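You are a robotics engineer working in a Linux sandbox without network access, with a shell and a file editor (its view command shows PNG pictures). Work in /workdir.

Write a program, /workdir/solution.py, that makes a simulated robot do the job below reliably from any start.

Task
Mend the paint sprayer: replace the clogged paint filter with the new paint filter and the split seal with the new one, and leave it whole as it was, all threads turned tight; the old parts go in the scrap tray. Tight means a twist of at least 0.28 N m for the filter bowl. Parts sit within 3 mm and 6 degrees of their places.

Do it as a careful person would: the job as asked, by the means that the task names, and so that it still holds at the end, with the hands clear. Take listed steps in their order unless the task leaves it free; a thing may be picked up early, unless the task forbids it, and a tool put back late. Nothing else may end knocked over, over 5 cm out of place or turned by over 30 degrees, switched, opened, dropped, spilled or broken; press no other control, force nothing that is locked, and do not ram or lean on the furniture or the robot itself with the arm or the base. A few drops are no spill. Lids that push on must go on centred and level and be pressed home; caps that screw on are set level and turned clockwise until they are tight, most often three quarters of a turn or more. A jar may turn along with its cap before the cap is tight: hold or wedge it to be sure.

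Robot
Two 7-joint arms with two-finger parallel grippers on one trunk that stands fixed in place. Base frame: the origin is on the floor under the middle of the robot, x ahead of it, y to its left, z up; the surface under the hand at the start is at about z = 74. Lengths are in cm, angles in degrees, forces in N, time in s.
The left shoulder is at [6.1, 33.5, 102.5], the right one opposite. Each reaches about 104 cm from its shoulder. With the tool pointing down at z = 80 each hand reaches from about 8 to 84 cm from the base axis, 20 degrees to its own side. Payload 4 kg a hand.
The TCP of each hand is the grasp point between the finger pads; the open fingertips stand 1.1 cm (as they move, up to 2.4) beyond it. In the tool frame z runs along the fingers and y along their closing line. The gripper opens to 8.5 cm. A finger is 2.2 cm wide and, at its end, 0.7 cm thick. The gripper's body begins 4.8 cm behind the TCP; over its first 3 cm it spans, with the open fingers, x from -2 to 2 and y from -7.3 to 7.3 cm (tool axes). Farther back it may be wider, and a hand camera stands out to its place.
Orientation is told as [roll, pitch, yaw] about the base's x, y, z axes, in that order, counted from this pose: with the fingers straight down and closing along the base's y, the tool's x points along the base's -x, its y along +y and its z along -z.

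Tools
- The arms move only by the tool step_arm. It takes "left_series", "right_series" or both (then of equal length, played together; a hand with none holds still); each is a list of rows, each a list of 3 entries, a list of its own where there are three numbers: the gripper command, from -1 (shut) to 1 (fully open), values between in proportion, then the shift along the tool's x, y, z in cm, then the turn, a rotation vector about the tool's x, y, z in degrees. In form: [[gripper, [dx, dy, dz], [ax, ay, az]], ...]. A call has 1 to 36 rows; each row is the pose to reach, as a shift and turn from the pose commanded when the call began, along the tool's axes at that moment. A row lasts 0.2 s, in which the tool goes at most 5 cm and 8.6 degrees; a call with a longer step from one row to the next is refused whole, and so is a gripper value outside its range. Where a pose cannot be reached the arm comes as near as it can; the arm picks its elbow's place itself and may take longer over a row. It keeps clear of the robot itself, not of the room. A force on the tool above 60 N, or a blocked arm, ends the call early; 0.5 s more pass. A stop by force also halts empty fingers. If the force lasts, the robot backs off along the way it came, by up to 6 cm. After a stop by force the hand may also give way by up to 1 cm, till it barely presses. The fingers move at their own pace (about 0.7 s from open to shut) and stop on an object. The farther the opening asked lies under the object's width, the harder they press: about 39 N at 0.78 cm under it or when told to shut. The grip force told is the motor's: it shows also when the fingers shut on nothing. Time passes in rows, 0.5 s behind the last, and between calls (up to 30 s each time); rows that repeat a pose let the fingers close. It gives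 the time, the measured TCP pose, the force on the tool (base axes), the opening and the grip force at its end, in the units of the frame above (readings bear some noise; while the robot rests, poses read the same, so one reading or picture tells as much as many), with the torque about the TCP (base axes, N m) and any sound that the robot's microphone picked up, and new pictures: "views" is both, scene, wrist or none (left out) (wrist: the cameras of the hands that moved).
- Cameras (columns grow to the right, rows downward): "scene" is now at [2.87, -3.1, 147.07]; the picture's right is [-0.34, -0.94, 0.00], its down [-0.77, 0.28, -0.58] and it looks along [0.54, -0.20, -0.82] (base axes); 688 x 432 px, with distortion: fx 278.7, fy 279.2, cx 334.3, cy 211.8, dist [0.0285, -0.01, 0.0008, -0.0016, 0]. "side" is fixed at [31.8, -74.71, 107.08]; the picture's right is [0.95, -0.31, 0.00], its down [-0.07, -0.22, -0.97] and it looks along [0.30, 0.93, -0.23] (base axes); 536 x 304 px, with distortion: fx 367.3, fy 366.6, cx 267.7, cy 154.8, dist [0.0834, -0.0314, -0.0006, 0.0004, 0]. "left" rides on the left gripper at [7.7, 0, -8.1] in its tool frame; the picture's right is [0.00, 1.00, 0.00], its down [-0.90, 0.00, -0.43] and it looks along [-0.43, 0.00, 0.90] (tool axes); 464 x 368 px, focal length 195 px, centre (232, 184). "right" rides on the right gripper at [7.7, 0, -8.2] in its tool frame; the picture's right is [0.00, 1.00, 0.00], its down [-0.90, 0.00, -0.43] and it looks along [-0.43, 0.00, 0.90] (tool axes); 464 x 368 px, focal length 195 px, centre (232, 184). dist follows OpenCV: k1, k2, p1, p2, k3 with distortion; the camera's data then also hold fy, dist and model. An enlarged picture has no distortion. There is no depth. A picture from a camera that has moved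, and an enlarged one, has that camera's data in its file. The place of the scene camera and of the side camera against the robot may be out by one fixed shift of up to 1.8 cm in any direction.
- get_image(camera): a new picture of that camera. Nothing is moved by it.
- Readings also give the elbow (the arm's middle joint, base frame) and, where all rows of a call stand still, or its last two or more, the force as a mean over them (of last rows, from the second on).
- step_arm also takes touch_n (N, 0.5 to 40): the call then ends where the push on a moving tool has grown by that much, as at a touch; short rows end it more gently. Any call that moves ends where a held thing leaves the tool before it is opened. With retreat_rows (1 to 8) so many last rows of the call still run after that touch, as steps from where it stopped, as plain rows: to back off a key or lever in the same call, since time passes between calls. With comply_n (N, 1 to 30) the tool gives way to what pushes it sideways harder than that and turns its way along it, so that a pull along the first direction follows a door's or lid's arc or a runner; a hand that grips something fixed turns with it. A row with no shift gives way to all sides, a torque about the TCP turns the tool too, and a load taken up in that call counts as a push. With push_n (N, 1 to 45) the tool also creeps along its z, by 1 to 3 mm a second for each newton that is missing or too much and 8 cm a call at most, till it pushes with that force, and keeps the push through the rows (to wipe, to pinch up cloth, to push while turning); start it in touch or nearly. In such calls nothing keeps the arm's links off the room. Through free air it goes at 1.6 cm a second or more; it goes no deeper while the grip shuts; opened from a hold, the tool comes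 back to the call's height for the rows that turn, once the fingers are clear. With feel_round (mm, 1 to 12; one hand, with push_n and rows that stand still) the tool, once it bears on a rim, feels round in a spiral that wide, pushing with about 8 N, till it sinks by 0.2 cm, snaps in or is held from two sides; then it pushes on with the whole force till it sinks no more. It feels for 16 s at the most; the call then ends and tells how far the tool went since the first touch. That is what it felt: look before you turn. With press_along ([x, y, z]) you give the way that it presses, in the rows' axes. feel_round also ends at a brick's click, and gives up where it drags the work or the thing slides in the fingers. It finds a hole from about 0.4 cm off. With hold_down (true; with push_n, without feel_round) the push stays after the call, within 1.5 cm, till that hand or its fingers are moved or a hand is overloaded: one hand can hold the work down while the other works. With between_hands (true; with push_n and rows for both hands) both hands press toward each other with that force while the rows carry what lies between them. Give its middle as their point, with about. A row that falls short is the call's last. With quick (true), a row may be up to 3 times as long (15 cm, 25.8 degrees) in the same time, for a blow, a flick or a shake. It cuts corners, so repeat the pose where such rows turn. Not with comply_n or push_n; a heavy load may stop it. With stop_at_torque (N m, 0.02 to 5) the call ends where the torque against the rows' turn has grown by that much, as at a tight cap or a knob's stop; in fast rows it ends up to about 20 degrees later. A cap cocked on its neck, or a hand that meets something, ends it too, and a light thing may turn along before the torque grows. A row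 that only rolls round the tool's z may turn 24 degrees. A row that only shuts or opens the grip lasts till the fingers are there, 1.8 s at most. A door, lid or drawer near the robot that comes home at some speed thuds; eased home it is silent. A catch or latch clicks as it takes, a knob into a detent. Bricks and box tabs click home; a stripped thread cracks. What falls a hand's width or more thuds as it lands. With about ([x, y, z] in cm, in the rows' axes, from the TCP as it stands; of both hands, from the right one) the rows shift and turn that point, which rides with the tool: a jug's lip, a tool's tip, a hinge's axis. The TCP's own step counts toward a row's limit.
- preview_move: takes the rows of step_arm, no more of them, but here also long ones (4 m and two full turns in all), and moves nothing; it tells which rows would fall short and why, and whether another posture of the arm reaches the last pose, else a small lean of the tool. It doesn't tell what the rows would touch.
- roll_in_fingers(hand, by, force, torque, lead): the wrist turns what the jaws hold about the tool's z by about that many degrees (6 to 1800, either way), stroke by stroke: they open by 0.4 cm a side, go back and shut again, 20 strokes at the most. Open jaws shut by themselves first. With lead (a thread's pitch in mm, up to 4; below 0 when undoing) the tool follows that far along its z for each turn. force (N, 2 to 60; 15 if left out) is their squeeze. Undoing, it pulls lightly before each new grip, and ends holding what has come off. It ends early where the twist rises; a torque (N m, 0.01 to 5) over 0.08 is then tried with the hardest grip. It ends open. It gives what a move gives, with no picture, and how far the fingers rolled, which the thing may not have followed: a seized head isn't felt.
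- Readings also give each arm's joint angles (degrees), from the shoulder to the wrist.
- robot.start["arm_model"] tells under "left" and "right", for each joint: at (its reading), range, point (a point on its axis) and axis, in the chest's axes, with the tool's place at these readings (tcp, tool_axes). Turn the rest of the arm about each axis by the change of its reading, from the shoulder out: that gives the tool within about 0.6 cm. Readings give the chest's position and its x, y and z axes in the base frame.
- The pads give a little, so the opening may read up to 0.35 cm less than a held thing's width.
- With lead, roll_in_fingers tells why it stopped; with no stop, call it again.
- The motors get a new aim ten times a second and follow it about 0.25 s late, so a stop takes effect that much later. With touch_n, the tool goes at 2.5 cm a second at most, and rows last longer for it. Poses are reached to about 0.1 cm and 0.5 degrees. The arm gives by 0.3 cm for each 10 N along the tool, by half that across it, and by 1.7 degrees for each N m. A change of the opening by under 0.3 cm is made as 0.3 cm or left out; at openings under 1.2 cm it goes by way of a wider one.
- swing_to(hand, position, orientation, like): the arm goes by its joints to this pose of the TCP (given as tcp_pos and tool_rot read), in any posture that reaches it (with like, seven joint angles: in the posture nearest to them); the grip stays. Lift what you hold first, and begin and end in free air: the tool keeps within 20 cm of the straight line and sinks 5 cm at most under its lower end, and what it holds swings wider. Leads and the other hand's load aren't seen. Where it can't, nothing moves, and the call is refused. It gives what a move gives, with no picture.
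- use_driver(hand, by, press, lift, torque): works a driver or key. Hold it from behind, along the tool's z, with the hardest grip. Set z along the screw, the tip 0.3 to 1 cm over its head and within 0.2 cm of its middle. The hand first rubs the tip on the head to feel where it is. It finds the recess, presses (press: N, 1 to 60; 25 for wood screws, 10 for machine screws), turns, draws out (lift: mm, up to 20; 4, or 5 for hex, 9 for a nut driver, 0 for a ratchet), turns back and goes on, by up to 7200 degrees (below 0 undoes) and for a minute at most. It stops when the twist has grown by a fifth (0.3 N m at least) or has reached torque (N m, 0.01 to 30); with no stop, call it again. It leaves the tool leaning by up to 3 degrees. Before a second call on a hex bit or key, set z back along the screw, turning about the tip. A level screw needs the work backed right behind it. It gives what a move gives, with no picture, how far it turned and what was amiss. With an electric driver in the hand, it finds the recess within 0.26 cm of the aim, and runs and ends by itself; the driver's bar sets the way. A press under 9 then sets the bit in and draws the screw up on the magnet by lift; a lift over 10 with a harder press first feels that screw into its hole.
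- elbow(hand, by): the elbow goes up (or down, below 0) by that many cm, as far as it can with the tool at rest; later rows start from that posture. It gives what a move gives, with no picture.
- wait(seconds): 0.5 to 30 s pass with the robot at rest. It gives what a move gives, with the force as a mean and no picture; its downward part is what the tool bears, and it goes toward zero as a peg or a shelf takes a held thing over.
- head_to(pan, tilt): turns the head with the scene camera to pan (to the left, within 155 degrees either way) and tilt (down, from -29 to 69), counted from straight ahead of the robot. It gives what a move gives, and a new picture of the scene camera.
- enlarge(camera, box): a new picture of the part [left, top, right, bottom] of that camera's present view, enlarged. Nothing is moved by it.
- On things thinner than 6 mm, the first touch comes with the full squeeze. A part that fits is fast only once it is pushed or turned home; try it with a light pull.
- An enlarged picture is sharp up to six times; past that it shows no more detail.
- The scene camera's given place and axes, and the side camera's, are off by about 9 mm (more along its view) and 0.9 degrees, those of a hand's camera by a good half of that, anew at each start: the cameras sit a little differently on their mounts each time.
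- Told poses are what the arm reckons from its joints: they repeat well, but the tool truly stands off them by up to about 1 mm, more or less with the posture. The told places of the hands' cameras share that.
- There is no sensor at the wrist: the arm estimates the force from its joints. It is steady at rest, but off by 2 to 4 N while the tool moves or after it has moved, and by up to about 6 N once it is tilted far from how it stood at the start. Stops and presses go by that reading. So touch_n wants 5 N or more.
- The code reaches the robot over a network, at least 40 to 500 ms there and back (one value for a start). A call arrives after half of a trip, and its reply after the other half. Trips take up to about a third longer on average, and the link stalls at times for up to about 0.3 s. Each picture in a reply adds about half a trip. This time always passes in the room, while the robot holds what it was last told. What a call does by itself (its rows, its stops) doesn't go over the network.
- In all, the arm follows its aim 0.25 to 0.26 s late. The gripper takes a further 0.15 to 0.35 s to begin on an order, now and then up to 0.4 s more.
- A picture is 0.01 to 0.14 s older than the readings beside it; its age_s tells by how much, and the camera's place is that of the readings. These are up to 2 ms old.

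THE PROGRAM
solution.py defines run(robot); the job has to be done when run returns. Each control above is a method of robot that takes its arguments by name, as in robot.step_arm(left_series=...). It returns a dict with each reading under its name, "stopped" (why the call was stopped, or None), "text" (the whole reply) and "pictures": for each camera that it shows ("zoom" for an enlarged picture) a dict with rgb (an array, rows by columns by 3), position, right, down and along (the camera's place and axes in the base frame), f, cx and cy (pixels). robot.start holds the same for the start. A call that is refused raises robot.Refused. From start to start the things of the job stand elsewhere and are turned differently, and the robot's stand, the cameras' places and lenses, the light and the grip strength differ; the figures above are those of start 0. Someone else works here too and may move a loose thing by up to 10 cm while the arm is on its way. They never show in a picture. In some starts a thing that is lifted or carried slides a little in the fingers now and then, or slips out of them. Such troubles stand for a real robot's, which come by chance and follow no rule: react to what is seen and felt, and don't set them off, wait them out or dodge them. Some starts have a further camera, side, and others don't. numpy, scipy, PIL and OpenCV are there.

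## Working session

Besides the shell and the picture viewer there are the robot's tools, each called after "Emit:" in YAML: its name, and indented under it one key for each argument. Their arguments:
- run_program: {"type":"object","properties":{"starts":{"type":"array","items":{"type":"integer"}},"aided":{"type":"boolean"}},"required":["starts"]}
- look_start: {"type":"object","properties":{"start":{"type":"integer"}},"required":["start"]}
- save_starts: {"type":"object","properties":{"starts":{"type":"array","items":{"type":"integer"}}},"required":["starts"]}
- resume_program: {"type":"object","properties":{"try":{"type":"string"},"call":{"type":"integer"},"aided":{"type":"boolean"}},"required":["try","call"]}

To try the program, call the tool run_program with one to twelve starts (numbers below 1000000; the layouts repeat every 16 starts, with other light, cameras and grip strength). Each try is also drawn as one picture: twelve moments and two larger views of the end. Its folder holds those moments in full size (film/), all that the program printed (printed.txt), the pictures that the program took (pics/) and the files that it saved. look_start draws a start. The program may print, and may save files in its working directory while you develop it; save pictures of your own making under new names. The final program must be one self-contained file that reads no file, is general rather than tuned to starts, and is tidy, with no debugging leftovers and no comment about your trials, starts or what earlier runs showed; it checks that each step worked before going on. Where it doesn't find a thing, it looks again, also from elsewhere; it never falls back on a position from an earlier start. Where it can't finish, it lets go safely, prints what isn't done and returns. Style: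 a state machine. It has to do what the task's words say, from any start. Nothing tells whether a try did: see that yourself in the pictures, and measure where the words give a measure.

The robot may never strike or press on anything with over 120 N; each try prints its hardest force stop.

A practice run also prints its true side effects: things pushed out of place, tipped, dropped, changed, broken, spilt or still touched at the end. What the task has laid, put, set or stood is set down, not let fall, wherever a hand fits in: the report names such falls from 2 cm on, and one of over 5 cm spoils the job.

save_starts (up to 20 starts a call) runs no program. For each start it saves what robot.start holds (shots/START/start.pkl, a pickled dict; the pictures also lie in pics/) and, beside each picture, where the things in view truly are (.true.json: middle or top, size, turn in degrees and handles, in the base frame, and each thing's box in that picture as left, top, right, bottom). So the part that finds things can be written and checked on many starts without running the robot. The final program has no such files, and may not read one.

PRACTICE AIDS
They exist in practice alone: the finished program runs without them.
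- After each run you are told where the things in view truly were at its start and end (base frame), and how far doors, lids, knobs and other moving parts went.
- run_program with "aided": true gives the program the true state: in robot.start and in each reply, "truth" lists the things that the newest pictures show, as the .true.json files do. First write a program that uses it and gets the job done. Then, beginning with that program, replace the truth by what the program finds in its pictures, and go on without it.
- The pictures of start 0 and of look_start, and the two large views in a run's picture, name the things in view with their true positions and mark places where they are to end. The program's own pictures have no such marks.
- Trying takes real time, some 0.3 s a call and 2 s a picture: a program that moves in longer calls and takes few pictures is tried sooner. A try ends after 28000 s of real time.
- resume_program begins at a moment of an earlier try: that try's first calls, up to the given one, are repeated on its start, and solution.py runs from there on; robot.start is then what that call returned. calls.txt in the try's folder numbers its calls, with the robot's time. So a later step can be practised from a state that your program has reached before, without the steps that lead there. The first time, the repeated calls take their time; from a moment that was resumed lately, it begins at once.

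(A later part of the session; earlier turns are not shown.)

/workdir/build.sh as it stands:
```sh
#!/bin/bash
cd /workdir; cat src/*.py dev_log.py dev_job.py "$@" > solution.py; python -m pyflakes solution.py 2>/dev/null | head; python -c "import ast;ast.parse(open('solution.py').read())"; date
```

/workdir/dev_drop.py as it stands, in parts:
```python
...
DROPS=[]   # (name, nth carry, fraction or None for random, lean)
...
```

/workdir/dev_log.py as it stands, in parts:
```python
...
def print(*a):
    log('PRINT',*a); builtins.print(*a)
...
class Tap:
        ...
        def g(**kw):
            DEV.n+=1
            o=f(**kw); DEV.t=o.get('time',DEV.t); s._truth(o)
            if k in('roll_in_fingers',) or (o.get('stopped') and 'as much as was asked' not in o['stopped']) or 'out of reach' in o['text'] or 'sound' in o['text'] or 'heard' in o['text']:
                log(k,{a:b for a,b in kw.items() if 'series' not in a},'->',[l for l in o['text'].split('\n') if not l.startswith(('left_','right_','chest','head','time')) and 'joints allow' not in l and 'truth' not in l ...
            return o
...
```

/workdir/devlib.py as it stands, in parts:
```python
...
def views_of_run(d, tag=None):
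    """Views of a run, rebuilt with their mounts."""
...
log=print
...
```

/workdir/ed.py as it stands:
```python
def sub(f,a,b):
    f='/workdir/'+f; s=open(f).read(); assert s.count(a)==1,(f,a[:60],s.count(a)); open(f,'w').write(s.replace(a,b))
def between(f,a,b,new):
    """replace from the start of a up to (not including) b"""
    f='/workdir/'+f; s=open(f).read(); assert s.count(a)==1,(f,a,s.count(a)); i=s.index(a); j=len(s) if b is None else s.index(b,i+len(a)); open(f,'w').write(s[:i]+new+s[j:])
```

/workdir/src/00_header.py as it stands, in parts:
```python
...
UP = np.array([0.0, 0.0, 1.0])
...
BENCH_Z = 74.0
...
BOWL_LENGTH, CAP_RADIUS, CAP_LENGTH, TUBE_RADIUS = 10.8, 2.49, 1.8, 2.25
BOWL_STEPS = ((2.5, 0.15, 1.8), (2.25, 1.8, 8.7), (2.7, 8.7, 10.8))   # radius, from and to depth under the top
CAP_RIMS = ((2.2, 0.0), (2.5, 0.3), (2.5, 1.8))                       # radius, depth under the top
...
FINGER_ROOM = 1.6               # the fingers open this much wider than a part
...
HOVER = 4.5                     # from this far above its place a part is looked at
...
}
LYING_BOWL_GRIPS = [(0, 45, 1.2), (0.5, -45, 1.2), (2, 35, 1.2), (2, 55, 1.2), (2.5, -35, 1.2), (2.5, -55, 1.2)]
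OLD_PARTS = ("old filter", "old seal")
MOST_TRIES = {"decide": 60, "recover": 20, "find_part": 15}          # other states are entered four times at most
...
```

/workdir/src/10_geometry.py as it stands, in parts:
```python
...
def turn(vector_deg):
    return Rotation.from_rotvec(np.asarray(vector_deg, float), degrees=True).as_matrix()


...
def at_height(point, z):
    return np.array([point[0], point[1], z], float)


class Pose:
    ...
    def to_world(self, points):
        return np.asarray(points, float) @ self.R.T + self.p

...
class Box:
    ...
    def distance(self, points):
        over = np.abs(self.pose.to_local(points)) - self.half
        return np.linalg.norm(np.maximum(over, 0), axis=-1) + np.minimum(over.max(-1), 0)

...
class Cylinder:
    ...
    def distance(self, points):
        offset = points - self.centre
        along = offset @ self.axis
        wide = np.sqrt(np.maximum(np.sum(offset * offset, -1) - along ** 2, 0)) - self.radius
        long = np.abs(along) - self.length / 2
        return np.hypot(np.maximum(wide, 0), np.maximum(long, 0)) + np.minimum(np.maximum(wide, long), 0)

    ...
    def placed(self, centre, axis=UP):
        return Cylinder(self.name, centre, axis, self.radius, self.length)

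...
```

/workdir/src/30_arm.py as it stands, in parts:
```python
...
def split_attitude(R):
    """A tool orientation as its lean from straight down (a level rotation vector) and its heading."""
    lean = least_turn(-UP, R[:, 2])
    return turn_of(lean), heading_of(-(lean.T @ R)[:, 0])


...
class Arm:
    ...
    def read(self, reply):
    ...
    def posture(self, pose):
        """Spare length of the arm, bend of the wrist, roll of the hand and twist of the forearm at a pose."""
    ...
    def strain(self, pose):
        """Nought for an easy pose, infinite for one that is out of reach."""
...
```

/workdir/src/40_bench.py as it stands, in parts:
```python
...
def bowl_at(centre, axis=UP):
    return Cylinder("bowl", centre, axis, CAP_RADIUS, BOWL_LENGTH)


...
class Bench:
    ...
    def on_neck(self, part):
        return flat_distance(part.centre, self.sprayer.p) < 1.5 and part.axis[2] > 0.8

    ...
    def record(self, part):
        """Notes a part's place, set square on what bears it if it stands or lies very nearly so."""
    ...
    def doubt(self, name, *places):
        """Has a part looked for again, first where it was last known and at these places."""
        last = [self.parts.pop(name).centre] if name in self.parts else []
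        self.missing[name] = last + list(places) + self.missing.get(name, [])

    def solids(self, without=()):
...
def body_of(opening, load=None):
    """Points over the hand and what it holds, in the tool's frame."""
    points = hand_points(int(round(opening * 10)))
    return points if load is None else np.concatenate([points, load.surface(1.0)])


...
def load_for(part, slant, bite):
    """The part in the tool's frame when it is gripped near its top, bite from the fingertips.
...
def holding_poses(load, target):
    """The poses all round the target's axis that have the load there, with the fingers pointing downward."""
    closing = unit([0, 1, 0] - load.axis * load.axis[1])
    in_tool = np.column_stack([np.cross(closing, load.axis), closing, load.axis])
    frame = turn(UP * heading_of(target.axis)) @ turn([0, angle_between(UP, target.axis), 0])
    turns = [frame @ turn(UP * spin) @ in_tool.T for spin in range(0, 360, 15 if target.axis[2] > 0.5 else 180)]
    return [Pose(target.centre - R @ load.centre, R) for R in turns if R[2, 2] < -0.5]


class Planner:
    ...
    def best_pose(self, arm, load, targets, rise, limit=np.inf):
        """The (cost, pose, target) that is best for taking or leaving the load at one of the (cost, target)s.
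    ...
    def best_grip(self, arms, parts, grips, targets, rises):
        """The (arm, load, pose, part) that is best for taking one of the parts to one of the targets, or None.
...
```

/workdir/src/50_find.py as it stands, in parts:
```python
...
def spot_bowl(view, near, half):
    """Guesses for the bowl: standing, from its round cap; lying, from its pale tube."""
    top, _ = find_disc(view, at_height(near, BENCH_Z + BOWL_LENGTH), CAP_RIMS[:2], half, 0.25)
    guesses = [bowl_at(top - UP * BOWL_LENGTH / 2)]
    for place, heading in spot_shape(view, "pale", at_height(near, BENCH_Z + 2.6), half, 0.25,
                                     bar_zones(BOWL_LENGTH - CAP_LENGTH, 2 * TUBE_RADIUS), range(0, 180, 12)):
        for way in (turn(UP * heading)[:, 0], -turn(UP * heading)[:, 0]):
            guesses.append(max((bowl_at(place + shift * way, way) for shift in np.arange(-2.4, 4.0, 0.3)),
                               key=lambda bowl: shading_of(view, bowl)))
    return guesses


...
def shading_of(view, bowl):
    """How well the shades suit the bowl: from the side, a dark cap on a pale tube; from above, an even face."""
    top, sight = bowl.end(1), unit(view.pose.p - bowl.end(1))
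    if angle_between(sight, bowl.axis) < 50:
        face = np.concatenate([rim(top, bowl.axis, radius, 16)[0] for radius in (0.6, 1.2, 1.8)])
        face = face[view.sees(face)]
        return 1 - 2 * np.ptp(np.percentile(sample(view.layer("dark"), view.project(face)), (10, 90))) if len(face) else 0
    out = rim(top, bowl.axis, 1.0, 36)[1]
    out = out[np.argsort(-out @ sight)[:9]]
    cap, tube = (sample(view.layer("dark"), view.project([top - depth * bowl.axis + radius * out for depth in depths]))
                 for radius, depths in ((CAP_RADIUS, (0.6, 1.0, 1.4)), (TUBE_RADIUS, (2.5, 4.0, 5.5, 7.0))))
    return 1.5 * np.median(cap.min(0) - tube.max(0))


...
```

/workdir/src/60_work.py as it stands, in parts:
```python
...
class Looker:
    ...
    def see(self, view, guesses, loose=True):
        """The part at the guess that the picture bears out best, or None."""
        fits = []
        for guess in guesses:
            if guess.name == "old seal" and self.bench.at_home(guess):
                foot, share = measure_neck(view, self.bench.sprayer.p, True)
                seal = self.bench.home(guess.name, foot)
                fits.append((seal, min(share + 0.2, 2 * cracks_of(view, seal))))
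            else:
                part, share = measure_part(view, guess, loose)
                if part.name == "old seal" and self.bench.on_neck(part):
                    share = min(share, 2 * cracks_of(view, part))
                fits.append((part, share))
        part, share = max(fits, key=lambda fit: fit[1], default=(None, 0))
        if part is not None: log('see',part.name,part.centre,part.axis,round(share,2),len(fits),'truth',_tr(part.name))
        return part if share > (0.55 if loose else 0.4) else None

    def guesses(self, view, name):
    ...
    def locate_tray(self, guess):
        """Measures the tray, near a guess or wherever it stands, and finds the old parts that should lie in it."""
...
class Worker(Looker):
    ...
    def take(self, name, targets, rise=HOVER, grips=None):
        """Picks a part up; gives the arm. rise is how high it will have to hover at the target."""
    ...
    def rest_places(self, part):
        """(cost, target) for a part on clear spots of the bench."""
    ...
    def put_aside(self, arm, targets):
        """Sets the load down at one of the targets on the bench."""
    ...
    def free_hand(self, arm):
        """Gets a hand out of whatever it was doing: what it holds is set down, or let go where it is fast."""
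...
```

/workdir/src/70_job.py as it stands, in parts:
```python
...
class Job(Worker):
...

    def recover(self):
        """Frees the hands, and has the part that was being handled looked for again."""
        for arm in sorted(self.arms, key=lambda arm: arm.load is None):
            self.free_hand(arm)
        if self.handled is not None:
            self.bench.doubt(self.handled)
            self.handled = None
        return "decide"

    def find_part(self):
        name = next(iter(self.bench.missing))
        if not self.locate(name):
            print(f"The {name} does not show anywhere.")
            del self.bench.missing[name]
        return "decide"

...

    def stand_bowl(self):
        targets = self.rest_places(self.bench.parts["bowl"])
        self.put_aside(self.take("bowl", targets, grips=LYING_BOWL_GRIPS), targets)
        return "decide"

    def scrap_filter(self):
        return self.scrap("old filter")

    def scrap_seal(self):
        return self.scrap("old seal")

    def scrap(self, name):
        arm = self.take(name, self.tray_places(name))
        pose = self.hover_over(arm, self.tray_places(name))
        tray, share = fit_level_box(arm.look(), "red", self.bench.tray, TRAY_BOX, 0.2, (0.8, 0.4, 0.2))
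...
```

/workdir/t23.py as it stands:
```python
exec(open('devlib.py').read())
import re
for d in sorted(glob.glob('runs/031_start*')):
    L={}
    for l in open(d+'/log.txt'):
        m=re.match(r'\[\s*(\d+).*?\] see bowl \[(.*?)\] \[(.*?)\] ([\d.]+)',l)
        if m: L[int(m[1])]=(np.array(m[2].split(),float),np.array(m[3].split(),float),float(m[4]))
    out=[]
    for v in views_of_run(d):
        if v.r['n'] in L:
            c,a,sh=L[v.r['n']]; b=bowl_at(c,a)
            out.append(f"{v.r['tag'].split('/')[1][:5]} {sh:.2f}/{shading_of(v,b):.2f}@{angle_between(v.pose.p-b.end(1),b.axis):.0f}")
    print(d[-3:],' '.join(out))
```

View /workdir/runs/036_start13/film.png

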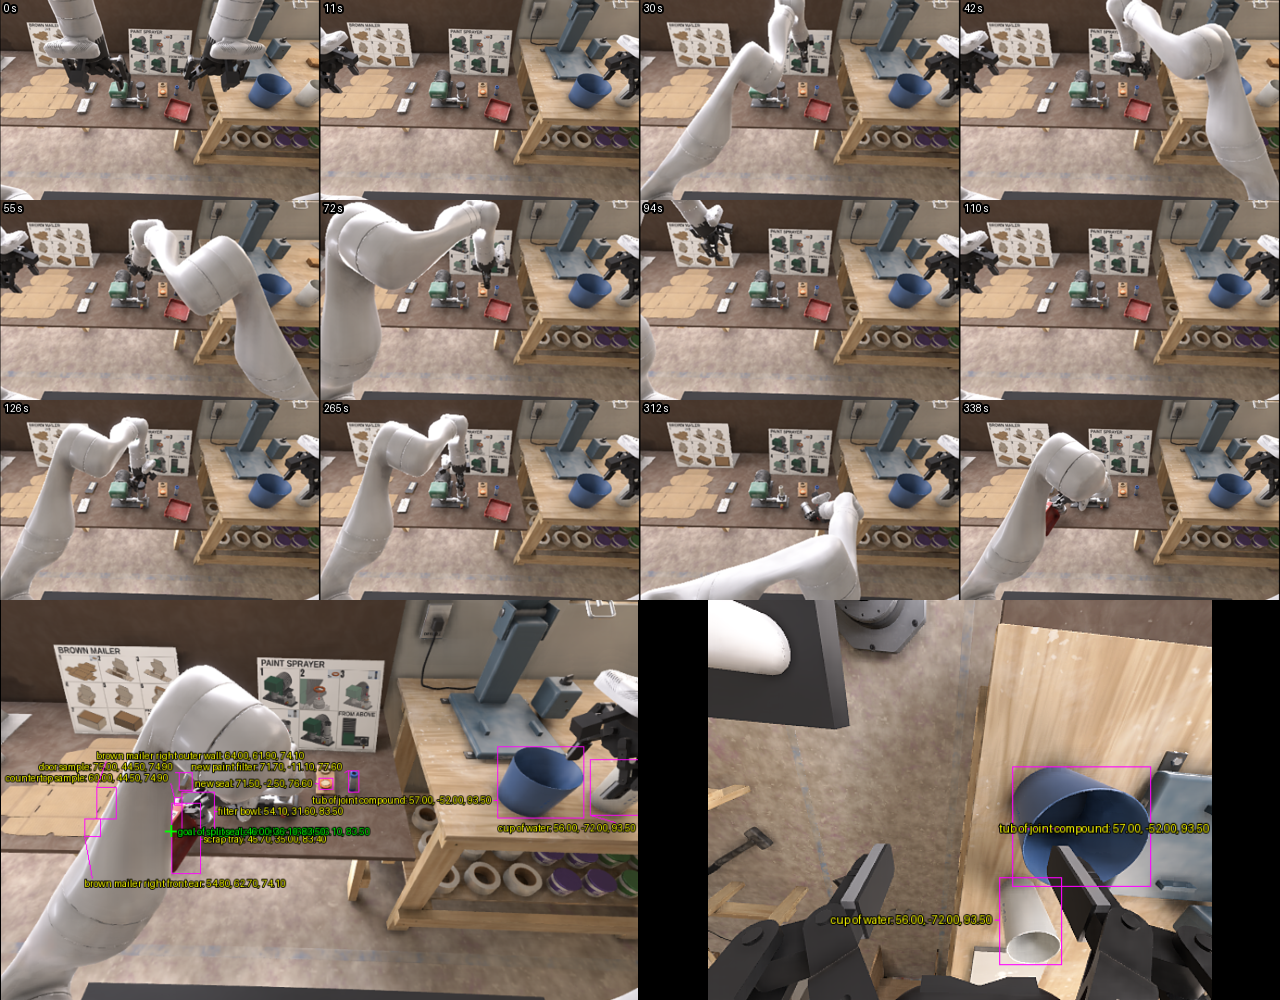

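```bash
cd /workdir && cat >> devlib.py <<'EOF'

def _live(o,memo):
    if isinstance(o,dict) and '__cls' in o:
        if id(o) not in memo:
            x=memo[id(o)]=object.__new__(globals()[o['__cls']]); x.__dict__.update({k:_live(v,memo) for k,v in o.items() if k!='__cls'})
        return memo[id(o)]
    if isinstance(o,dict): return {k:_live(v,memo) for k,v in o.items()}
    if isinstance(o,(list,tuple)): return type(o)(_live(v,memo) for v in o)
    return o
def snap(f):
    job=object.__new__(Job); job.__dict__.update(_live(pickle.load(open(f,'rb')),{})); return job
EOF
cat > t24.py <<'EOF'
exec(open('devlib.py').read())
for s in (0,2,3,10,12):
    job=snap(sorted(glob.glob(f'runs/036_start{s}/snap*stand*'),key=lambda f:int(f.split('snap_')[1].split('_')[0]))[0]); b=job.bench.parts['bowl']; P=job.planner
    print(s,b.centre,b.axis)
    for slant in (0,35,45,55,65,75,90,-35,-45,-55,-65,-75,-90):
        out=[]
        for arm in job.arms:
            load=load_for(b,slant,1.2)
            for pose in holding_poses(load,b):
                body=body_of(5+FINGER_ROOM)
                pts=pose.to_world(body); hit=min((round(float(so.distance(pts).min()),1),so.name) for so in job.bench.solids(['bowl']))
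                out.append(f'{arm.side[0]} st{arm.strain(pose):.1f} {np.round(arm.posture(pose)).astype(int)} {hit}')
        if out and slant in(45,65,90,-45,-65,-90): print('  ',slant,' | '.join(out))
EOF
python t24.py
```

```text
0 [67.59  0.23 76.49] [-0.98 -0.21  0.  ]
   45 r stinf [ 28  33 -35 129] (-1.4, 'manifold') | l st0.2 [21 46 49 89] (-1.4, 'manifold')
   65 r st0.8 [  20   25 -118   48] (-0.6, 'neck') | l st0.0 [16 41 94 48] (-0.6, 'neck')
   90 r stinf [   7   67 -157   11] (-0.2, 'neck') | l st0.2 [  6  67 132  11] (-0.2, 'neck')
   -45 r stinf [ 28  33 145 129] (-1.4, 'manifold') | l st0.4 [  21   46 -131   89] (-1.4, 'manifold')
   -65 r st0.8 [20 25 62 48] (-0.6, 'neck') | l st0.0 [ 16  41 -86  48] (-0.6, 'neck')
   -90 r st0.1 [ 7 67 23 11] (-0.2, 'neck') | l st0.1 [  6  67 -48  11] (-0.2, 'neck')
2 [62.57 34.82 76.49] [-1.   -0.03  0.  ]
   45 r stinf [   0   70 -106   53] (-0.2, 'gearbox') | l stinf [ 43  49  14 171] (-0.2, 'gearbox')
   65 r stinf [  -5   78 -119   32] (-0.4, 'gearbox') | l stinf [ 34  10  74 109] (-0.4, 'gearbox')
   90 r stinf [ -13   93 -129   10] (-0.4, 'gearbox') | l stinf [ 21  45 168  15] (-0.4, 'gearbox')
   -45 r stinf [ 0 70 74 53] (-0.2, 'gearbox') | l stinf [  43   49 -166  171] (-0.2, 'gearbox')
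   -65 r stinf [-5 78 61 32] (-0.4, 'gearbox') | l stinf [  34   10 -106  109] (-0.4, 'gearbox')
   -90 r stinf [-13  93  51  10] (-0.4, 'gearbox') | l st0.0 [ 21  45 -12  15] (-0.4, 'gearbox')
3 [76.67 -6.9  77.37] [ 0.56  0.78 -0.29]
   65 r stinf [-24 125 -31  31] (-1.1, 'new filter') | l stinf [-14 103 -71  29] (-1.1, 'new filter')
   90 r stinf [-14 106 -30  19] (-1.0, 'new filter') | l stinf [-10  96 -76   6] (-1.0, 'new filter')
   -65 r stinf [-24 125 149  31] (-1.1, 'new filter') | l stinf [-14 103 109  29] (-1.1, 'new filter')
   -90 r stinf [-14 106 150  19] (-1.0, 'new filter') | l stinf [-10  96 104   6] (-1.0, 'new filter')
10 [74.6   2.77 76.49] [0.9  0.43 0.  ]
   45 r stinf [-31 132   2   9] (1.1, 'bench') | l stinf [-21 121 -46  20] (1.1, 'bench')
   65 r stinf [-22 116   2   9] (1.3, 'bench') | l stinf [-14 109 -44   7] (1.3, 'bench')
   90 r stinf [-9 93  2 10] (0.7, 'new filter') | l stinf [ -5  93 -48  10] (0.7, 'new filter')
   -45 r stinf [ -31  132 -178    9] (1.1, 'bench') | l stinf [-21 121 134  20] (1.1, 'bench')
   -65 r stinf [ -22  116 -178    9] (1.3, 'bench') | l stinf [-14 109 136   7] (1.3, 'bench')
   -90 r stinf [  -9   93 -178   10] (0.7, 'new filter') | l stinf [ -5  93 132  10] (0.7, 'new filter')
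12 [61.11 27.85 76.49] [-0.9   0.43  0.  ]
   45 r stinf [ -6  89 -86  55] (1.1, 'bench') | l stinf [ 42  39  13 152] (1.1, 'bench')
   65 r stinf [ -6  89 -94  35] (1.3, 'bench') | l stinf [ 34   2 -73  78] (1.3, 'bench')
   90 r stinf [  -8   93 -104   10] (1.7, 'bench') | l stinf [  22   43 -171   15] (1.7, 'bench')
   -45 r stinf [-6 89 94 55] (1.1, 'bench') | l stinf [  42   39 -167  152] (1.1, 'bench')
   -65 r stinf [-6 89 86 35] (1.3, 'bench') | l stinf [ 34   2 107  78] (1.3, 'bench')
   -90 r stinf [-8 93 76 10] (1.7, 'bench') | l st0.0 [22 43  9 15] (1.7, 'bench')
```

```bash
cd /workdir && python - <<'EOF'
from ed import *
sub('src/50_find.py','''(TUBE_RADIUS, (2.5, 4.0, 5.5, 7.0))))
    return 1.5 * np.median(cap.min(0) - tube.max(0))''','''(TUBE_RADIUS, np.arange(2.5, 7.1, 0.5))))
    return 1.5 * np.median(cap.min(0) - tube.max(0) - tube.std(0))''')
EOF
python t23.py | head -4; cat > t25.py <<'EOF'
exec(open('devlib.py').read())
import re
for d in sorted(glob.glob('runs/036_start*')):
    L={}
    for l in open(d+'/log.txt'):
        m=re.match(r'\[\s*(\d+).*?\] see bowl \[(.*?)\] \[(.*?)\] ([\d.]+)',l)
        if m and int(m[1])>74: L[int(m[1])]=(np.array(m[2].split(),float),np.array(m[3].split(),float),float(m[4]))
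    out=[]
    for v in views_of_run(d):
        if v.r['n'] in L:
            c,a,sh=L[v.r['n']]; b=bowl_at(c,a); ok=np.linalg.norm(c-v.truth['filter bowl']['centre'])<1.3
            if sh>0.5 or ok: out.append(f"{'OK' if ok else 'x'}{'w' if v.focal[0]<200 else ''} {sh:.2f}/{shading_of(v,b):.2f}")
    print(d[-2:],' '.join(out))
EOF
python t25.py
```

```text
136 reach 0.78/0.68@33 sight 0.80/0.66@44 confi 0.67/0.86@32 reach 0.70/0.77@33 sight 0.82/0.53@46 confi 0.79/0.64@33
137 reach 0.75/0.66@30 sight 0.79/0.54@40 confi 0.76/0.82@29 reach 0.83/0.81@30 sight 0.77/0.40@41 confi 0.75/0.63@29
138 reach 0.83/0.78@33 sight 0.83/0.61@44 confi 0.71/0.82@33 reach 0.76/0.72@33 sight 0.78/0.53@45 confi 0.80/0.65@32
139 reach 0.72/0.82@33 sight 0.81/0.31@45 confi 0.70/0.79@32
t0 OK 0.75/1.17 OK 0.81/1.17 OK 0.73/1.12 OK 0.79/1.17 OK 0.73/1.13 OK 0.80/1.21 OK 0.77/1.17 OK 0.77/1.17 OK 0.77/1.14 OK 0.80/1.20
t1 xw 0.57/0.39 xw 0.75/0.00 xw 0.65/-0.46 xw 0.67/0.53 x 0.51/-0.30 xw 0.61/0.31 xw 0.78/0.25 x 0.52/-0.08
10 x 0.54/1.06 OK 0.64/1.08 OK 0.80/0.97 xw 0.53/1.39 xw 0.63/0.10 OKw 0.69/1.12 OK 0.80/1.15 xw 0.52/0.39 xw 0.73/1.51 OK 0.60/0.94 xw 0.56/1.47 OK 0.63/1.01 OK 0.67/0.90 OK 0.85/0.93
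11 OK 0.84/0.87
12 OK 0.84/0.96 OK 0.78/1.17 OK 0.81/1.11 OK 0.80/1.05 OK 0.81/1.14 OK 0.86/1.07 OK 0.84/1.11 OK 0.80/1.20 OK 0.83/1.20 OK 0.81/1.18
13 OK 0.84/0.11 OK 0.65/1.23 OK 0.55/1.25
t2 x 0.55/0.21 OK 0.73/1.16 OK 0.70/1.06 OK 0.77/1.13 OK 0.86/1.15 OK 0.72/1.14 OK 0.86/1.13 OK 0.70/1.14 OK 0.88/1.13 OK 0.71/1.12 OK 0.84/1.15
t3 OK 0.68/0.98 OK 0.44/0.70 OK 0.66/1.14 OK 0.43/0.70 x 0.51/0.44 xw 0.60/0.88 OK 0.50/0.51 OK 0.60/1.00 OK 0.43/0.73 xw 0.84/1.02 OK 0.82/0.85 OK 0.43/0.77 xw 0.78/1.07 OK 0.80/0.83 OK 0.41/0.79 x 0.52/0.53 OKw 0.68/0.94 xw 0.75/0.17 xw 0.62/0.99 OK 0.64/0.98
t4 xw 0.58/0.61 xw 0.66/-0.01 xw 0.51/0.71 xw 0.73/0.54 xw 0.56/0.61 xw 0.66/0.33 xw 0.69/0.30 x 0.55/-0.34
t5 x 0.53/0.16 xw 0.65/0.13 xw 0.64/0.42 x 0.56/-0.09 x 0.52/0.47 xw 0.51/-0.08 xw 0.77/0.55 xw 0.62/0.12 x 0.52/-0.20 xw 0.52/0.00 xw 0.64/0.67 x 0.52/0.04
t7 xw 0.54/-0.54 xw 0.60/0.10 xw 0.65/-0.12 xw 0.55/0.24
t8 xw 0.62/0.45 xw 0.75/0.30 xw 0.63/0.38 xw 0.68/0.66 xw 0.72/0.28 x 0.53/-0.35
```

```bash
cd /workdir && python - <<'EOF'
from ed import *
sub('src/60_work.py','''                if part is not None:
                    self.bench.record(part)
                    return True''','''                if part is not None and (name != "bowl" or shading_of(close, part) > 0.5):
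                    self.bench.record(part)
                    return True''')
sub('src/40_bench.py','''    turns = [frame @ turn(UP * spin) @ in_tool.T for spin in range(0, 360, 15 if target.axis[2] > 0.5 else 180)]
''','''    step = 15 if target.axis[2] > 0.5 or load.name == "bowl" else 180
    turns = [frame @ turn(UP * spin) @ in_tool.T for spin in range(0, 360, step)]
''')
between('src/00_header.py','''LYING_BOWL_GRIPS''','''OLD_PARTS = (''','''TIPPING_GRIPS = [(0, 45, 1.2), (0.5, -45, 1.2), (2, 55, 1.2), (2.5, -55, 1.2)]       # for a bowl that lies
CROSS_GRIPS = [(0, 90, 1.2), (0, -90, 1.2), (1, 70, 1.2), (1, -70, 1.2), (1, 110, 1.2), (1, -110, 1.2)]
''')
between('src/70_job.py','''    def stand_bowl(self):''','''    def scrap_filter''','''    def stand_bowl(self):
        """Stands the fallen bowl up; if no hand can do so from where it lies, it is first laid where one can."""
        bowl = self.bench.parts["bowl"]
        grips, targets = TIPPING_GRIPS, self.rest_places(bowl)
        if self.planner.best_grip(self.arms, [bowl], grips, targets, (HOVER, HOVER)) is None:
            lying = [(cost, bowl_at(at_height(target.centre, BENCH_Z + BOWL_LYING), turn(UP * heading)[:, 0]))
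                     for cost, target in targets[:5] for heading in range(0, 360, 30)]
            ways = [self.planner.best_pose(arm, load_for(bowl, *grip[1:]), lying, HOVER)
                    for arm in self.arms for grip in grips[:2]]
            grips, targets = CROSS_GRIPS, [(cost, target) for cost, _, target in ways if target is not None]
        self.put_aside(self.take("bowl", targets, grips=grips), targets)
        return "decide"

''')
sub('src/00_header.py','''BOWL_STEPS =''','''BOWL_LYING = 2.6                # the height of its middle when it lies
BOWL_STEPS =''')
sub('src/50_find.py','BENCH_Z + 2.6)','BENCH_Z + BOWL_LYING)')
between('src/70_job.py','''    def recover(self):''','''    def find_part''','''    def recover(self):
        """Frees the hands; the part that was being handled, and what it may have struck, are looked for again."""
        bench = self.bench
        for arm in sorted(self.arms, key=lambda arm: arm.load is None):
            self.free_hand(arm)
        if self.handled is not None:
            loose = [name for name in ("bowl", "new filter") if name in bench.parts and not bench.on_neck(bench.parts[name])]
            for name in [self.handled] + loose:
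                bench.doubt(name)
            self.handled = None
            self.locate_tray(bench.tray)
        return "decide"

''')
EOF
cat > t24.py <<'EOF'
exec(open('devlib.py').read())
for s in (0,2,3,10,12):
    job=snap(sorted(glob.glob(f'runs/036_start{s}/snap*stand*'),key=lambda f:int(f.split('snap_')[1].split('_')[0]))[0]); bowl=job.bench.parts['bowl']; P=job.planner
    y=job.bench.sprayer.p[1]
    targets=[(3,bowl.placed([x,y+yy,79.4])) for x,yy in ((62,24.5),(66,25),(58,24),(53,24),(69,0))]
    t0=time.time(); g=P.best_grip(job.arms,[bowl],TIPPING_GRIPS,targets,(HOVER,HOVER)); t1=time.time()
    lying = [(cost, bowl_at(at_height(target.centre, BENCH_Z + BOWL_LYING), turn(UP * heading)[:, 0])) for cost, target in targets[:5] for heading in range(0, 360, 30)]
    ways = [P.best_pose(arm, load_for(bowl, *grip[1:]), lying, HOVER) for arm in job.arms for grip in TIPPING_GRIPS[:2]]
    t2=time.time(); T=[(c,t) for c,_,t in ways if t is not None]
    g2=P.best_grip(job.arms,[bowl],CROSS_GRIPS,T,(HOVER,HOVER))
    F=lambda g: None if g is None else (g[0].side,g[1].axis,np.round(split_attitude(g[2].R)[0]))
    print(s,bowl.centre,bowl.axis,F(g),'| cross',F(g2),[(round(c,1),t.centre[:2],t.axis[:2]) for c,t in T][:2],f'{t1-t0:.1f} {t2-t1:.1f} {time.time()-t2:.1f}')
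EOF
python t24.py
```

```text
0 [67.59  0.23 76.49] [-0.98 -0.21  0.  ] None | cross ('right', array([-1.,  0., -0.]), array([15.,  3.,  0.])) [(np.float64(13.5), array([53.  , 29.01]), array([-0.87, -0.5 ])), (np.float64(13.9), array([53.  , 29.01]), array([-0.87, -0.5 ]))] 0.0 1.0 0.1
2 [62.57 34.82 76.49] [-1.   -0.03  0.  ] None | cross ('left', array([-1.,  0., -0.]), array([-15.,  -0.,   0.])) [(np.float64(13.5), array([53.  , 34.04]), array([-0.87, -0.5 ])), (np.float64(13.8), array([53.  , 34.04]), array([-0.87, -0.5 ]))] 0.0 1.0 0.1
3 [76.67 -6.9  77.37] [ 0.56  0.78 -0.29] None | cross None [(np.float64(7.4), array([69.  , -0.09]), array([-0., -1.])), (np.float64(5.5), array([69.  , -0.09]), array([-0., -1.]))] 0.0 1.0 0.0
10 [74.6   2.77 76.49] [0.9  0.43 0.  ] None | cross None [(np.float64(11.2), array([69.  ,  4.98]), array([-0., -1.])), (np.float64(9.4), array([69.  ,  4.98]), array([-0., -1.]))] 0.0 1.0 0.1
12 [61.11 27.85 76.49] [-0.9   0.43  0.  ] ('left', array([-0.82,  0.  , -0.57]), array([-27., -26.,   0.])) | cross ('left', array([-1.,  0., -0.]), array([0., 0., 0.])) [(np.float64(9.5), array([69.  , -0.11]), array([-0., -1.])), (np.float64(7.7), array([69.  , -0.11]), array([-0., -1.]))] 0.3 1.0 0.2
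```

```bash
cd /workdir && sed -i 's/(1, 110, 1.2), (1, -110, 1.2)/(1.5, 120, 1.2), (1.5, -120, 1.2)/' src/00_header.py && python t24.py | cut -c1-130; head -3 runs/036_start12/calls.txt; cat > mres.sh <<'EOF'
#!/bin/bash
# mres.sh "RUN:CALL[:state] ..." [extra files]: a build that can resume at any of these moments
cd /workdir; python - "$1" > /tmp/resume.py <<'PY'
import sys,glob,re
out=[]
for a in sys.argv[1].split():
    run,call,*st=a.split(':'); f=sorted(glob.glob(f'runs/{run}/snap_{call}_*.pkl'))[0]
    state=st[0] if st else f.split(f'snap_{call}_')[1][:-4]
    t=[float(m[1]) for l in open(f'runs/{run}/log.txt') for m in [re.match(r'\[\s*%s\s+([\d.]+)'%call,l)] if m][0]
    out.append((t,open(f,'rb').read(),state,int(call))); print('#',f,state,t,file=sys.stderr)
print('RESUMES=%r'%out)
print('''_run0=run
def run(robot):
    global RESUME
    RESUME=min(RESUMES,key=lambda r:abs(r[0]-robot.start['time']))[1:]
    _run0(robot)
''')
PY
./build.sh /tmp/resume.py "${@:2}"
EOF
chmod +x mres.sh; ls runs/036_start{0,2,12} | grep -E "stand|:"
```

```text
0 [67.59  0.23 76.49] [-0.98 -0.21  0.  ] None | cross ('right', array([-1.,  0., -0.]), array([15.,  3.,  0.])) [(np.float64(13.5
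2 [62.57 34.82 76.49] [-1.   -0.03  0.  ] None | cross ('left', array([-1.,  0., -0.]), array([-15.,  -0.,   0.])) [(np.float64(13
3 [76.67 -6.9  77.37] [ 0.56  0.78 -0.29] None | cross None [(np.float64(7.4), array([69.  , -0.09]), array([-0., -1.])), (np.floa
10 [74.6   2.77 76.49] [0.9  0.43 0.  ] None | cross None [(np.float64(11.2), array([69.  ,  4.98]), array([-0., -1.])), (np.float
12 [61.11 27.85 76.49] [-0.9   0.43  0.  ] ('left', array([-0.82,  0.  , -0.57]), array([-27., -26.,   0.])) | cross ('left', arra
1 1.3 s step_arm
2 2.1 s step_arm
3 5.8 s step_arm
runs/036_start0:
snap_100_stand_bowl.pkl
snap_110_stand_bowl.pkl
snap_81_stand_bowl.pkl
snap_90_stand_bowl.pkl
runs/036_start12:
snap_100_stand_bowl.pkl
snap_109_stand_bowl.pkl
snap_82_stand_bowl.pkl
snap_91_stand_bowl.pkl
runs/036_start2:
snap_102_stand_bowl.pkl
snap_111_stand_bowl.pkl
snap_81_stand_bowl.pkl
snap_93_stand_bowl.pkl
```

```bash
cd /workdir && echo "Job.scrap_filter=lambda self:'end'" > /tmp/stop.py && ./mres.sh "036_start0:81 036_start12:82 036_start2:81" /tmp/stop.py
```

```text
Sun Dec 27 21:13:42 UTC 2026# runs/036_start0/snap_81_stand_bowl.pkl stand_bowl 305.3
# runs/036_start12/snap_82_stand_bowl.pkl stand_bowl 285.7
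# runs/036_start2/snap_81_stand_bowl.pkl stand_bowl 283.9
```

Emit:
resume_program:
  try: "036_start12"
  call: 82
  aided: true

```text
start 12: the program ran to its end; ended at 386 s after 53 calls; force stops 0; side effects: none; picture: runs/037_start12/film.png
truly, at the start (base frame, cm): new seal middle [66.5, -12.5, 76.6], turned 180.0 degrees; new paint filter middle [66.0, 4.1, 77.6], turned -125.0 degrees; filter bowl middle [59.0, 0.0, 84.6], turned -90.0 degrees; scrap tray top [52.1, -20.4, 74.4], turned -78.0 degrees; scrap tray middle [52.1, -20.4, 75.5], turned -78.0 degrees; countertop sample middle [55.0, 34.5, 74.9], turned 3.0 degrees
truly, at the end (base frame, cm): new seal middle [66.5, -12.5, 76.6], turned 180.0 degrees; new paint filter middle [66.0, 4.1, 77.6], turned -125.0 degrees; filter bowl middle [48.1, -7.3, 79.4], turned -108.0 degrees; clogged paint filter middle [59.0, 0.0, 84.4], turned -90.0 degrees; split seal middle [59.0, 0.0, 81.0], turned -90.0 degrees; scrap tray top [52.1, -20.4, 74.4], turned -78.0 degrees; scrap tray middle [52.1, -20.4, 75.5], turned -78.0 degrees; brown mailer right front ear middle [49.8, 52.7, 74.1], turned to -0.0 degrees (shut 90.0, open 0.0); countertop sample middle [54.8, 34.7, 74.9], turned 4.0 degrees; brown mailer right inner wall middle [59.0, 44.8, 74.1], turned to 0.0 degrees (shut 90.0, open 0.0); brown mailer right wall top middle [59.0, 48.3, 74.1], turned to 0.0 degrees (shut 90.0, open 0.0); brown mailer right outer wall middle [59.0, 51.9, 74.1], turned to 0.0 degrees (shut 90.0, open 0.0); brown mailer front wall middle [49.7, 65.0, 74.1], turned to 0.0 degrees (shut 90.0, open 0.0); leaflet middle [91.4, -11.8, 87.3], turned -79.0 degrees; brown mailer middle [59.0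, 65.0, 74.1], turned -90.0 degrees
truly, parts that move: compound mixer paddle turns from 0 (shut) to 360 (open) degrees: -0 at the start, -0 to -0 on the way, -0 at the end; brown mailer right front ear turns from 90 (shut) to 0 (open) degrees: -0 at the start, -0 to -0 on the way, -0 at the end; brown mailer right inner wall turns from 90 (shut) to 0 (open) degrees: 0 at the start, 0 to 0 on the way, 0 at the end; brown mailer right wall top turns from 90 (shut) to 0 (open) degrees: 0 at the start, 0 to 0 on the way, 0 at the end; brown mailer right outer wall turns from 90 (shut) to 0 (open) degrees: 0 at the start, 0 to 0 on the way, 0 at the end; brown mailer front wall turns from 90 (shut) to 0 (open) degrees: 0 at the start, 0 to 0 on the way, 0 at the end; brown mailer right back ear turns from 90 (shut) to 0 (open) degrees: 0 at the start, 0 to 0 on the way, 0 at the end; brown mailer right lid wing turns from 90 (shut) to 0 (open) degrees: 0 at the start, 0 to 0 on the way, 0 at the end
stand_bowl: the fingers met something on their way to the bowl
Not done: the clogged filter is not in the tray; the split seal is not in the tray; the new seal is not fitted; the new filter is not fitted; the bowl is not on; the bowl is not tight.
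```

Emit:
resume_program:
  try: "036_start2"
  call: 81
  aided: true

```text
start 2: the program ran to its end; ended at 430 s after 72 calls; force stops 0; side effects: none; picture: runs/038_start2/film.png
truly, at the start (base frame, cm): new seal middle [66.5, -2.5, 76.6], turned 180.0 degrees; new paint filter middle [75.7, -11.0, 77.6], turned -57.0 degrees; filter bowl middle [59.0, 10.0, 84.6], turned -90.0 degrees; scrap tray top [71.1, 11.4, 74.4], turned 90.0 degrees
truly, at the end (base frame, cm): new seal middle [66.5, -2.5, 76.6], turned 180.0 degrees; new paint filter middle [75.7, -11.0, 77.6], turned -57.0 degrees; filter bowl middle [62.2, 35.3, 79.4], turned 52.0 degrees; clogged paint filter middle [59.0, 10.0, 84.4], turned -90.0 degrees; split seal middle [59.0, 10.0, 81.0], turned -90.0 degrees; scrap tray top [71.1, 11.4, 74.4], turned 90.0 degrees; countertop sample middle [55.0, 44.5, 74.9], turned 3.0 degrees; door sample middle [70.0, 44.5, 74.9], turned -4.0 degrees; tub of joint compound middle [52.0, -52.0, 93.5], turned -76.0 degrees; brown mailer right inner wall middle [59.0, 54.8, 74.1], turned to 0.0 degrees (shut 90.0, open 0.0); brown mailer right wall top middle [59.0, 58.3, 74.1], turned to 0.0 degrees (shut 90.0, open 0.0); scrap tray middle [71.1, 11.4, 75.5], turned 90.0 degrees; brown mailer right outer wall middle [59.0, 61.9, 74.1], turned to 0.0 degrees (shut 90.0, open 0.0); brown mailer right back ear middle [68.3, 62.7, 74.1], turned to 0.0 degrees (shut 90.0, open 0.0); brown mailer right front ear middle [49.8, 62.7, 74.1], turned to -0.0 degrees (shut 90.0, open 0.0); cup of water middle [51.0, -72.0, 93.5], turned -86.0 degrees
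truly, parts that move: compound mixer paddle turns from 0 (shut) to 360 (open) degrees: -0 at the start, -0 to -0 on the way, -0 at the end; brown mailer right front ear turns from 90 (shut) to 0 (open) degrees: -0 at the start, -0 to -0 on the way, -0 at the end; brown mailer right inner wall turns from 90 (shut) to 0 (open) degrees: 0 at the start, 0 to 0 on the way, 0 at the end; brown mailer right wall top turns from 90 (shut) to 0 (open) degrees: 0 at the start, 0 to 0 on the way, 0 at the end; brown mailer right outer wall turns from 90 (shut) to 0 (open) degrees: 0 at the start, 0 to 0 on the way, 0 at the end; brown mailer right back ear turns from 90 (shut) to 0 (open) degrees: 0 at the start, 0 to 0 on the way, 0 at the end; brown mailer right lid wing turns from 90 (shut) to 0 (open) degrees: 0 at the start, 0 to 0 on the way, 0 at the end
stand_bowl: no hand fits round the bowl
Not done: the clogged filter is not in the tray; the split seal is not in the tray; the new seal is not fitted; the new filter is not fitted; the bowl is not on; the bowl is not tight.
```

```bash
cd /workdir && for d in $(ls -d runs/03[78]*); do echo == $d; cut -c1-210 $d/log.txt | grep -v "STATE decide" | head -40; done
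```

```text
== runs/037_start12
[ 82    0.0   0.6] STATE stand_bowl
[ 84  288.0   1.4] GRIP bowl left slant 55 at [57.02 30.03 77.23] lean [-27. -26.] hd -21 posture [ 34.4  22.8 -50.6  95.2] risk 22.1 part [61.11 27.85 76.49] truth ([61.0, 28.0, 76.6], 91)
[ 84  288.0   1.8] GRIP bowl left slant 55 at [57.02 30.03 77.23] lean [-27. -26.] hd -21 posture [ 34.4  22.8 -50.6  95.2] risk 22.1 part [61.11 27.85 76.49] truth ([61.0, 28.0, 76.6], 91)
[ 88  299.2   1.9] see bowl [61.05 27.98 76.52] [-0.9   0.43 -0.  ] 0.49 1 truth ([61.0, 28.0, 76.6], 91)
[ 93  305.9   1.9] PRINT stand_bowl: the fingers met something on their way to the bowl
[ 93  305.9   1.9] STATE recover
[ 99  321.3   2.3] STATE find_part
[102  327.0   3.2] see bowl [61.06 27.95 76.23] [-0.91  0.42 -0.01] 0.85 1 truth ([61.0, 28.0, 76.6], 91)
[104  329.8   4.3] see bowl [60.9  27.94 76.72] [-0.91  0.42 -0.02] 0.77 2 truth ([61.0, 28.0, 76.6], 91)
[104  329.8   4.4] STATE find_part
[106  333.1   5.1] see new filter [65.98  4.07 78.47] [ 0. -0.  1.] 1.0 2 truth ([66.0, 4.1, 77.6], 0)
[108  336.4   6.2] see new filter [65.93  3.9  78.  ] [-0.  0.  1.] 0.97 3 truth ([66.0, 4.1, 77.6], 0)
[108  336.4   6.2] STATE stand_bowl
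[110  339.9   7.0] GRIP bowl right slant -55 at [56.61 29.69 77.23] lean [ -3. -38.] hd 151 posture [  1.5  67.3 107.9  49.1] risk 13.5 part [60.9  27.94 76.49] truth ([61.0, 28.0, 76.6], 91)
[110  339.9   7.4] GRIP bowl right slant -55 at [56.61 29.69 77.23] lean [ -3. -38.] hd 151 posture [  1.5  67.3 107.9  49.1] risk 13.5 part [60.9  27.94 76.49] truth ([61.0, 28.0, 76.6], 91)
[114  352.5   7.6] see bowl [61.05 27.87 76.44] [-0.91  0.41  0.01] 0.78 1 truth ([61.0, 28.0, 76.6], 91)
[124  371.2   7.8] HOVER bowl [47.88 -7.31 79.4 ] [-0. -0.  1.] lean [39. 39.] hd 135 posture [12.4 86.7 42.2 32.4] risk 0.2 open 4.99
[125  371.2   8.1] see bowl [47.54 -7.26 83.77] [0.01 0.01 1.  ] 0.83 1 truth ([47.7, -7.2, 83.8], 2)
[132  382.3   8.1] LOWER gap -0.04 F [ 4.9 -2.8  3.8] open 4.99
[135  385.7   8.4] see bowl [47.85 -7.33 79.31] [-0.01  0.01  1.  ] 0.57 1 truth ([48.1, -7.3, 79.4], 0)
[135  385.7   8.4] STATE scrap_filter
[135  385.7   8.4] PRINT Not done: the clogged filter is not in the tray; the split seal is not in the tray; the new seal is not fitted; the new filter is not fitted; the bowl is not on; the bowl is not tight.
== runs/038_start2
[ 81    0.0   0.7] STATE stand_bowl
[ 86  296.2   2.6] PRINT stand_bowl: no hand fits round the bowl
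[ 86  296.2   2.6] STATE recover
[ 91  307.2   2.8] STATE find_part
[ 93  312.3   3.7] see bowl [62.44 34.93 76.2 ] [-1.   -0.05  0.01] 0.73 1 truth ([62.5, 34.9, 76.6], 91)
[ 95  317.3   5.3] see bowl [62.37 35.01 76.62] [-1.   -0.07  0.02] 0.83 4 truth ([62.5, 34.9, 76.6], 91)
[ 95  317.3   5.3] STATE find_part
[ 98  325.1   5.7] see new filter [ 75.67 -10.96  78.19] [-0. -0.  1.] 1.0 1 truth ([75.7, -11.0, 77.6], 0)
[100  327.9   6.7] see new filter [ 75.72 -10.94  77.54] [ 0.   -0.01  1.  ] 0.98 3 truth ([75.7, -11.0, 77.6], 0)
[100  327.9   6.7] STATE stand_bowl
[103  335.3   7.8] GRIP bowl left slant -90 at [58.26 34.98 77.39] lean [-15.  -1.] hd -176 posture [20.7 44.2 10.5  6.9] risk 5.5 part [62.37 35.01 76.49] truth ([62.5, 34.9, 76.6], 91)
[106  342.2   8.0] see bowl [62.51 34.95 76.44] [-1.   -0.04 -0.  ] 0.59 1 truth ([62.5, 34.9, 76.6], 91)
[116  360.1   8.0] HOVER bowl [77.73 35.24 76.6 ] [-0.87  0.5   0.  ] lean [13. -7.] hd 150 posture [ 9.2 56.9 11.7 28.5] risk 10.6 open 4.95
[117  360.1   8.3] see bowl [77.81 35.28 81.08] [-0.86  0.51  0.01] 0.63 1 truth ([77.8, 35.2, 81.2], 90)
[123  371.5   8.4] LOWER gap -0.23 F [ 0.9  0.1 -0.8] open 4.95
[126  375.0   8.6] see bowl [77.67 34.96 76.57] [-0.86  0.5  -0.04] 0.75 1 truth ([77.7, 35.0, 76.6], 91)
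[126  375.0   8.6] STATE stand_bowl
[128  379.3   9.4] GRIP bowl left slant 45 at [73.56 37.36 77.15] lean [-23. -39.] hd -30 posture [ 22.5  23.1 -44.8  90.8] risk 10.6 part [77.67 34.96 76.49] truth ([77.7, 35.0, 76.6], 91)
[128  379.3   9.7] GRIP bowl left slant 45 at [73.56 37.36 77.15] lean [-23. -39.] hd -30 posture [ 22.5  23.1 -44.8  90.8] risk 10.6 part [77.67 34.96 76.49] truth ([77.7, 35.0, 76.6], 91)
[132  390.9   9.8] see bowl [77.63 34.98 76.45] [-0.86  0.5  -0.  ] 0.43 1 truth ([77.7, 35.0, 76.6], 91)
[142  413.8  10.0] HOVER bowl [62.13 35.24 79.4 ] [0. 0. 1.] lean [-32. -32.] hd 135 posture [ 29.5  33.1 133.3  72.2] risk 4.9 open 4.95
[143  413.8  11.0] see bowl [62.1  35.3  83.92] [ 0.02 -0.03  1.  ] 0.89 1 truth ([62.1, 35.3, 83.8], 1)
[150  426.0  11.0] LOWER gap 0.09 F [-1.8 -0.3  0.7] open 4.95
[153  429.7  12.0] see bowl [62.21 35.3  79.47] [ 0.   -0.01  1.  ] 0.9 1 truth ([62.2, 35.3, 79.4], 0)
[153  429.7  12.0] STATE scrap_filter
[153  429.7  12.0] PRINT Not done: the clogged filter is not in the tray; the split seal is not in the tray; the new seal is not fitted; the new filter is not fitted; the bowl is not on; the bowl is not tight.
```

```bash
cd /workdir && cat > /tmp/x.py <<'EOF'
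_run=run
def run(robot):
    for n in ('old filter','old seal','new seal','new filter'): DROPS.append((n,1,None,0))
    _run(robot)
EOF
./build.sh dev_drop.py /tmp/x.py
```

```text
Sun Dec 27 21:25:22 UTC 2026
```

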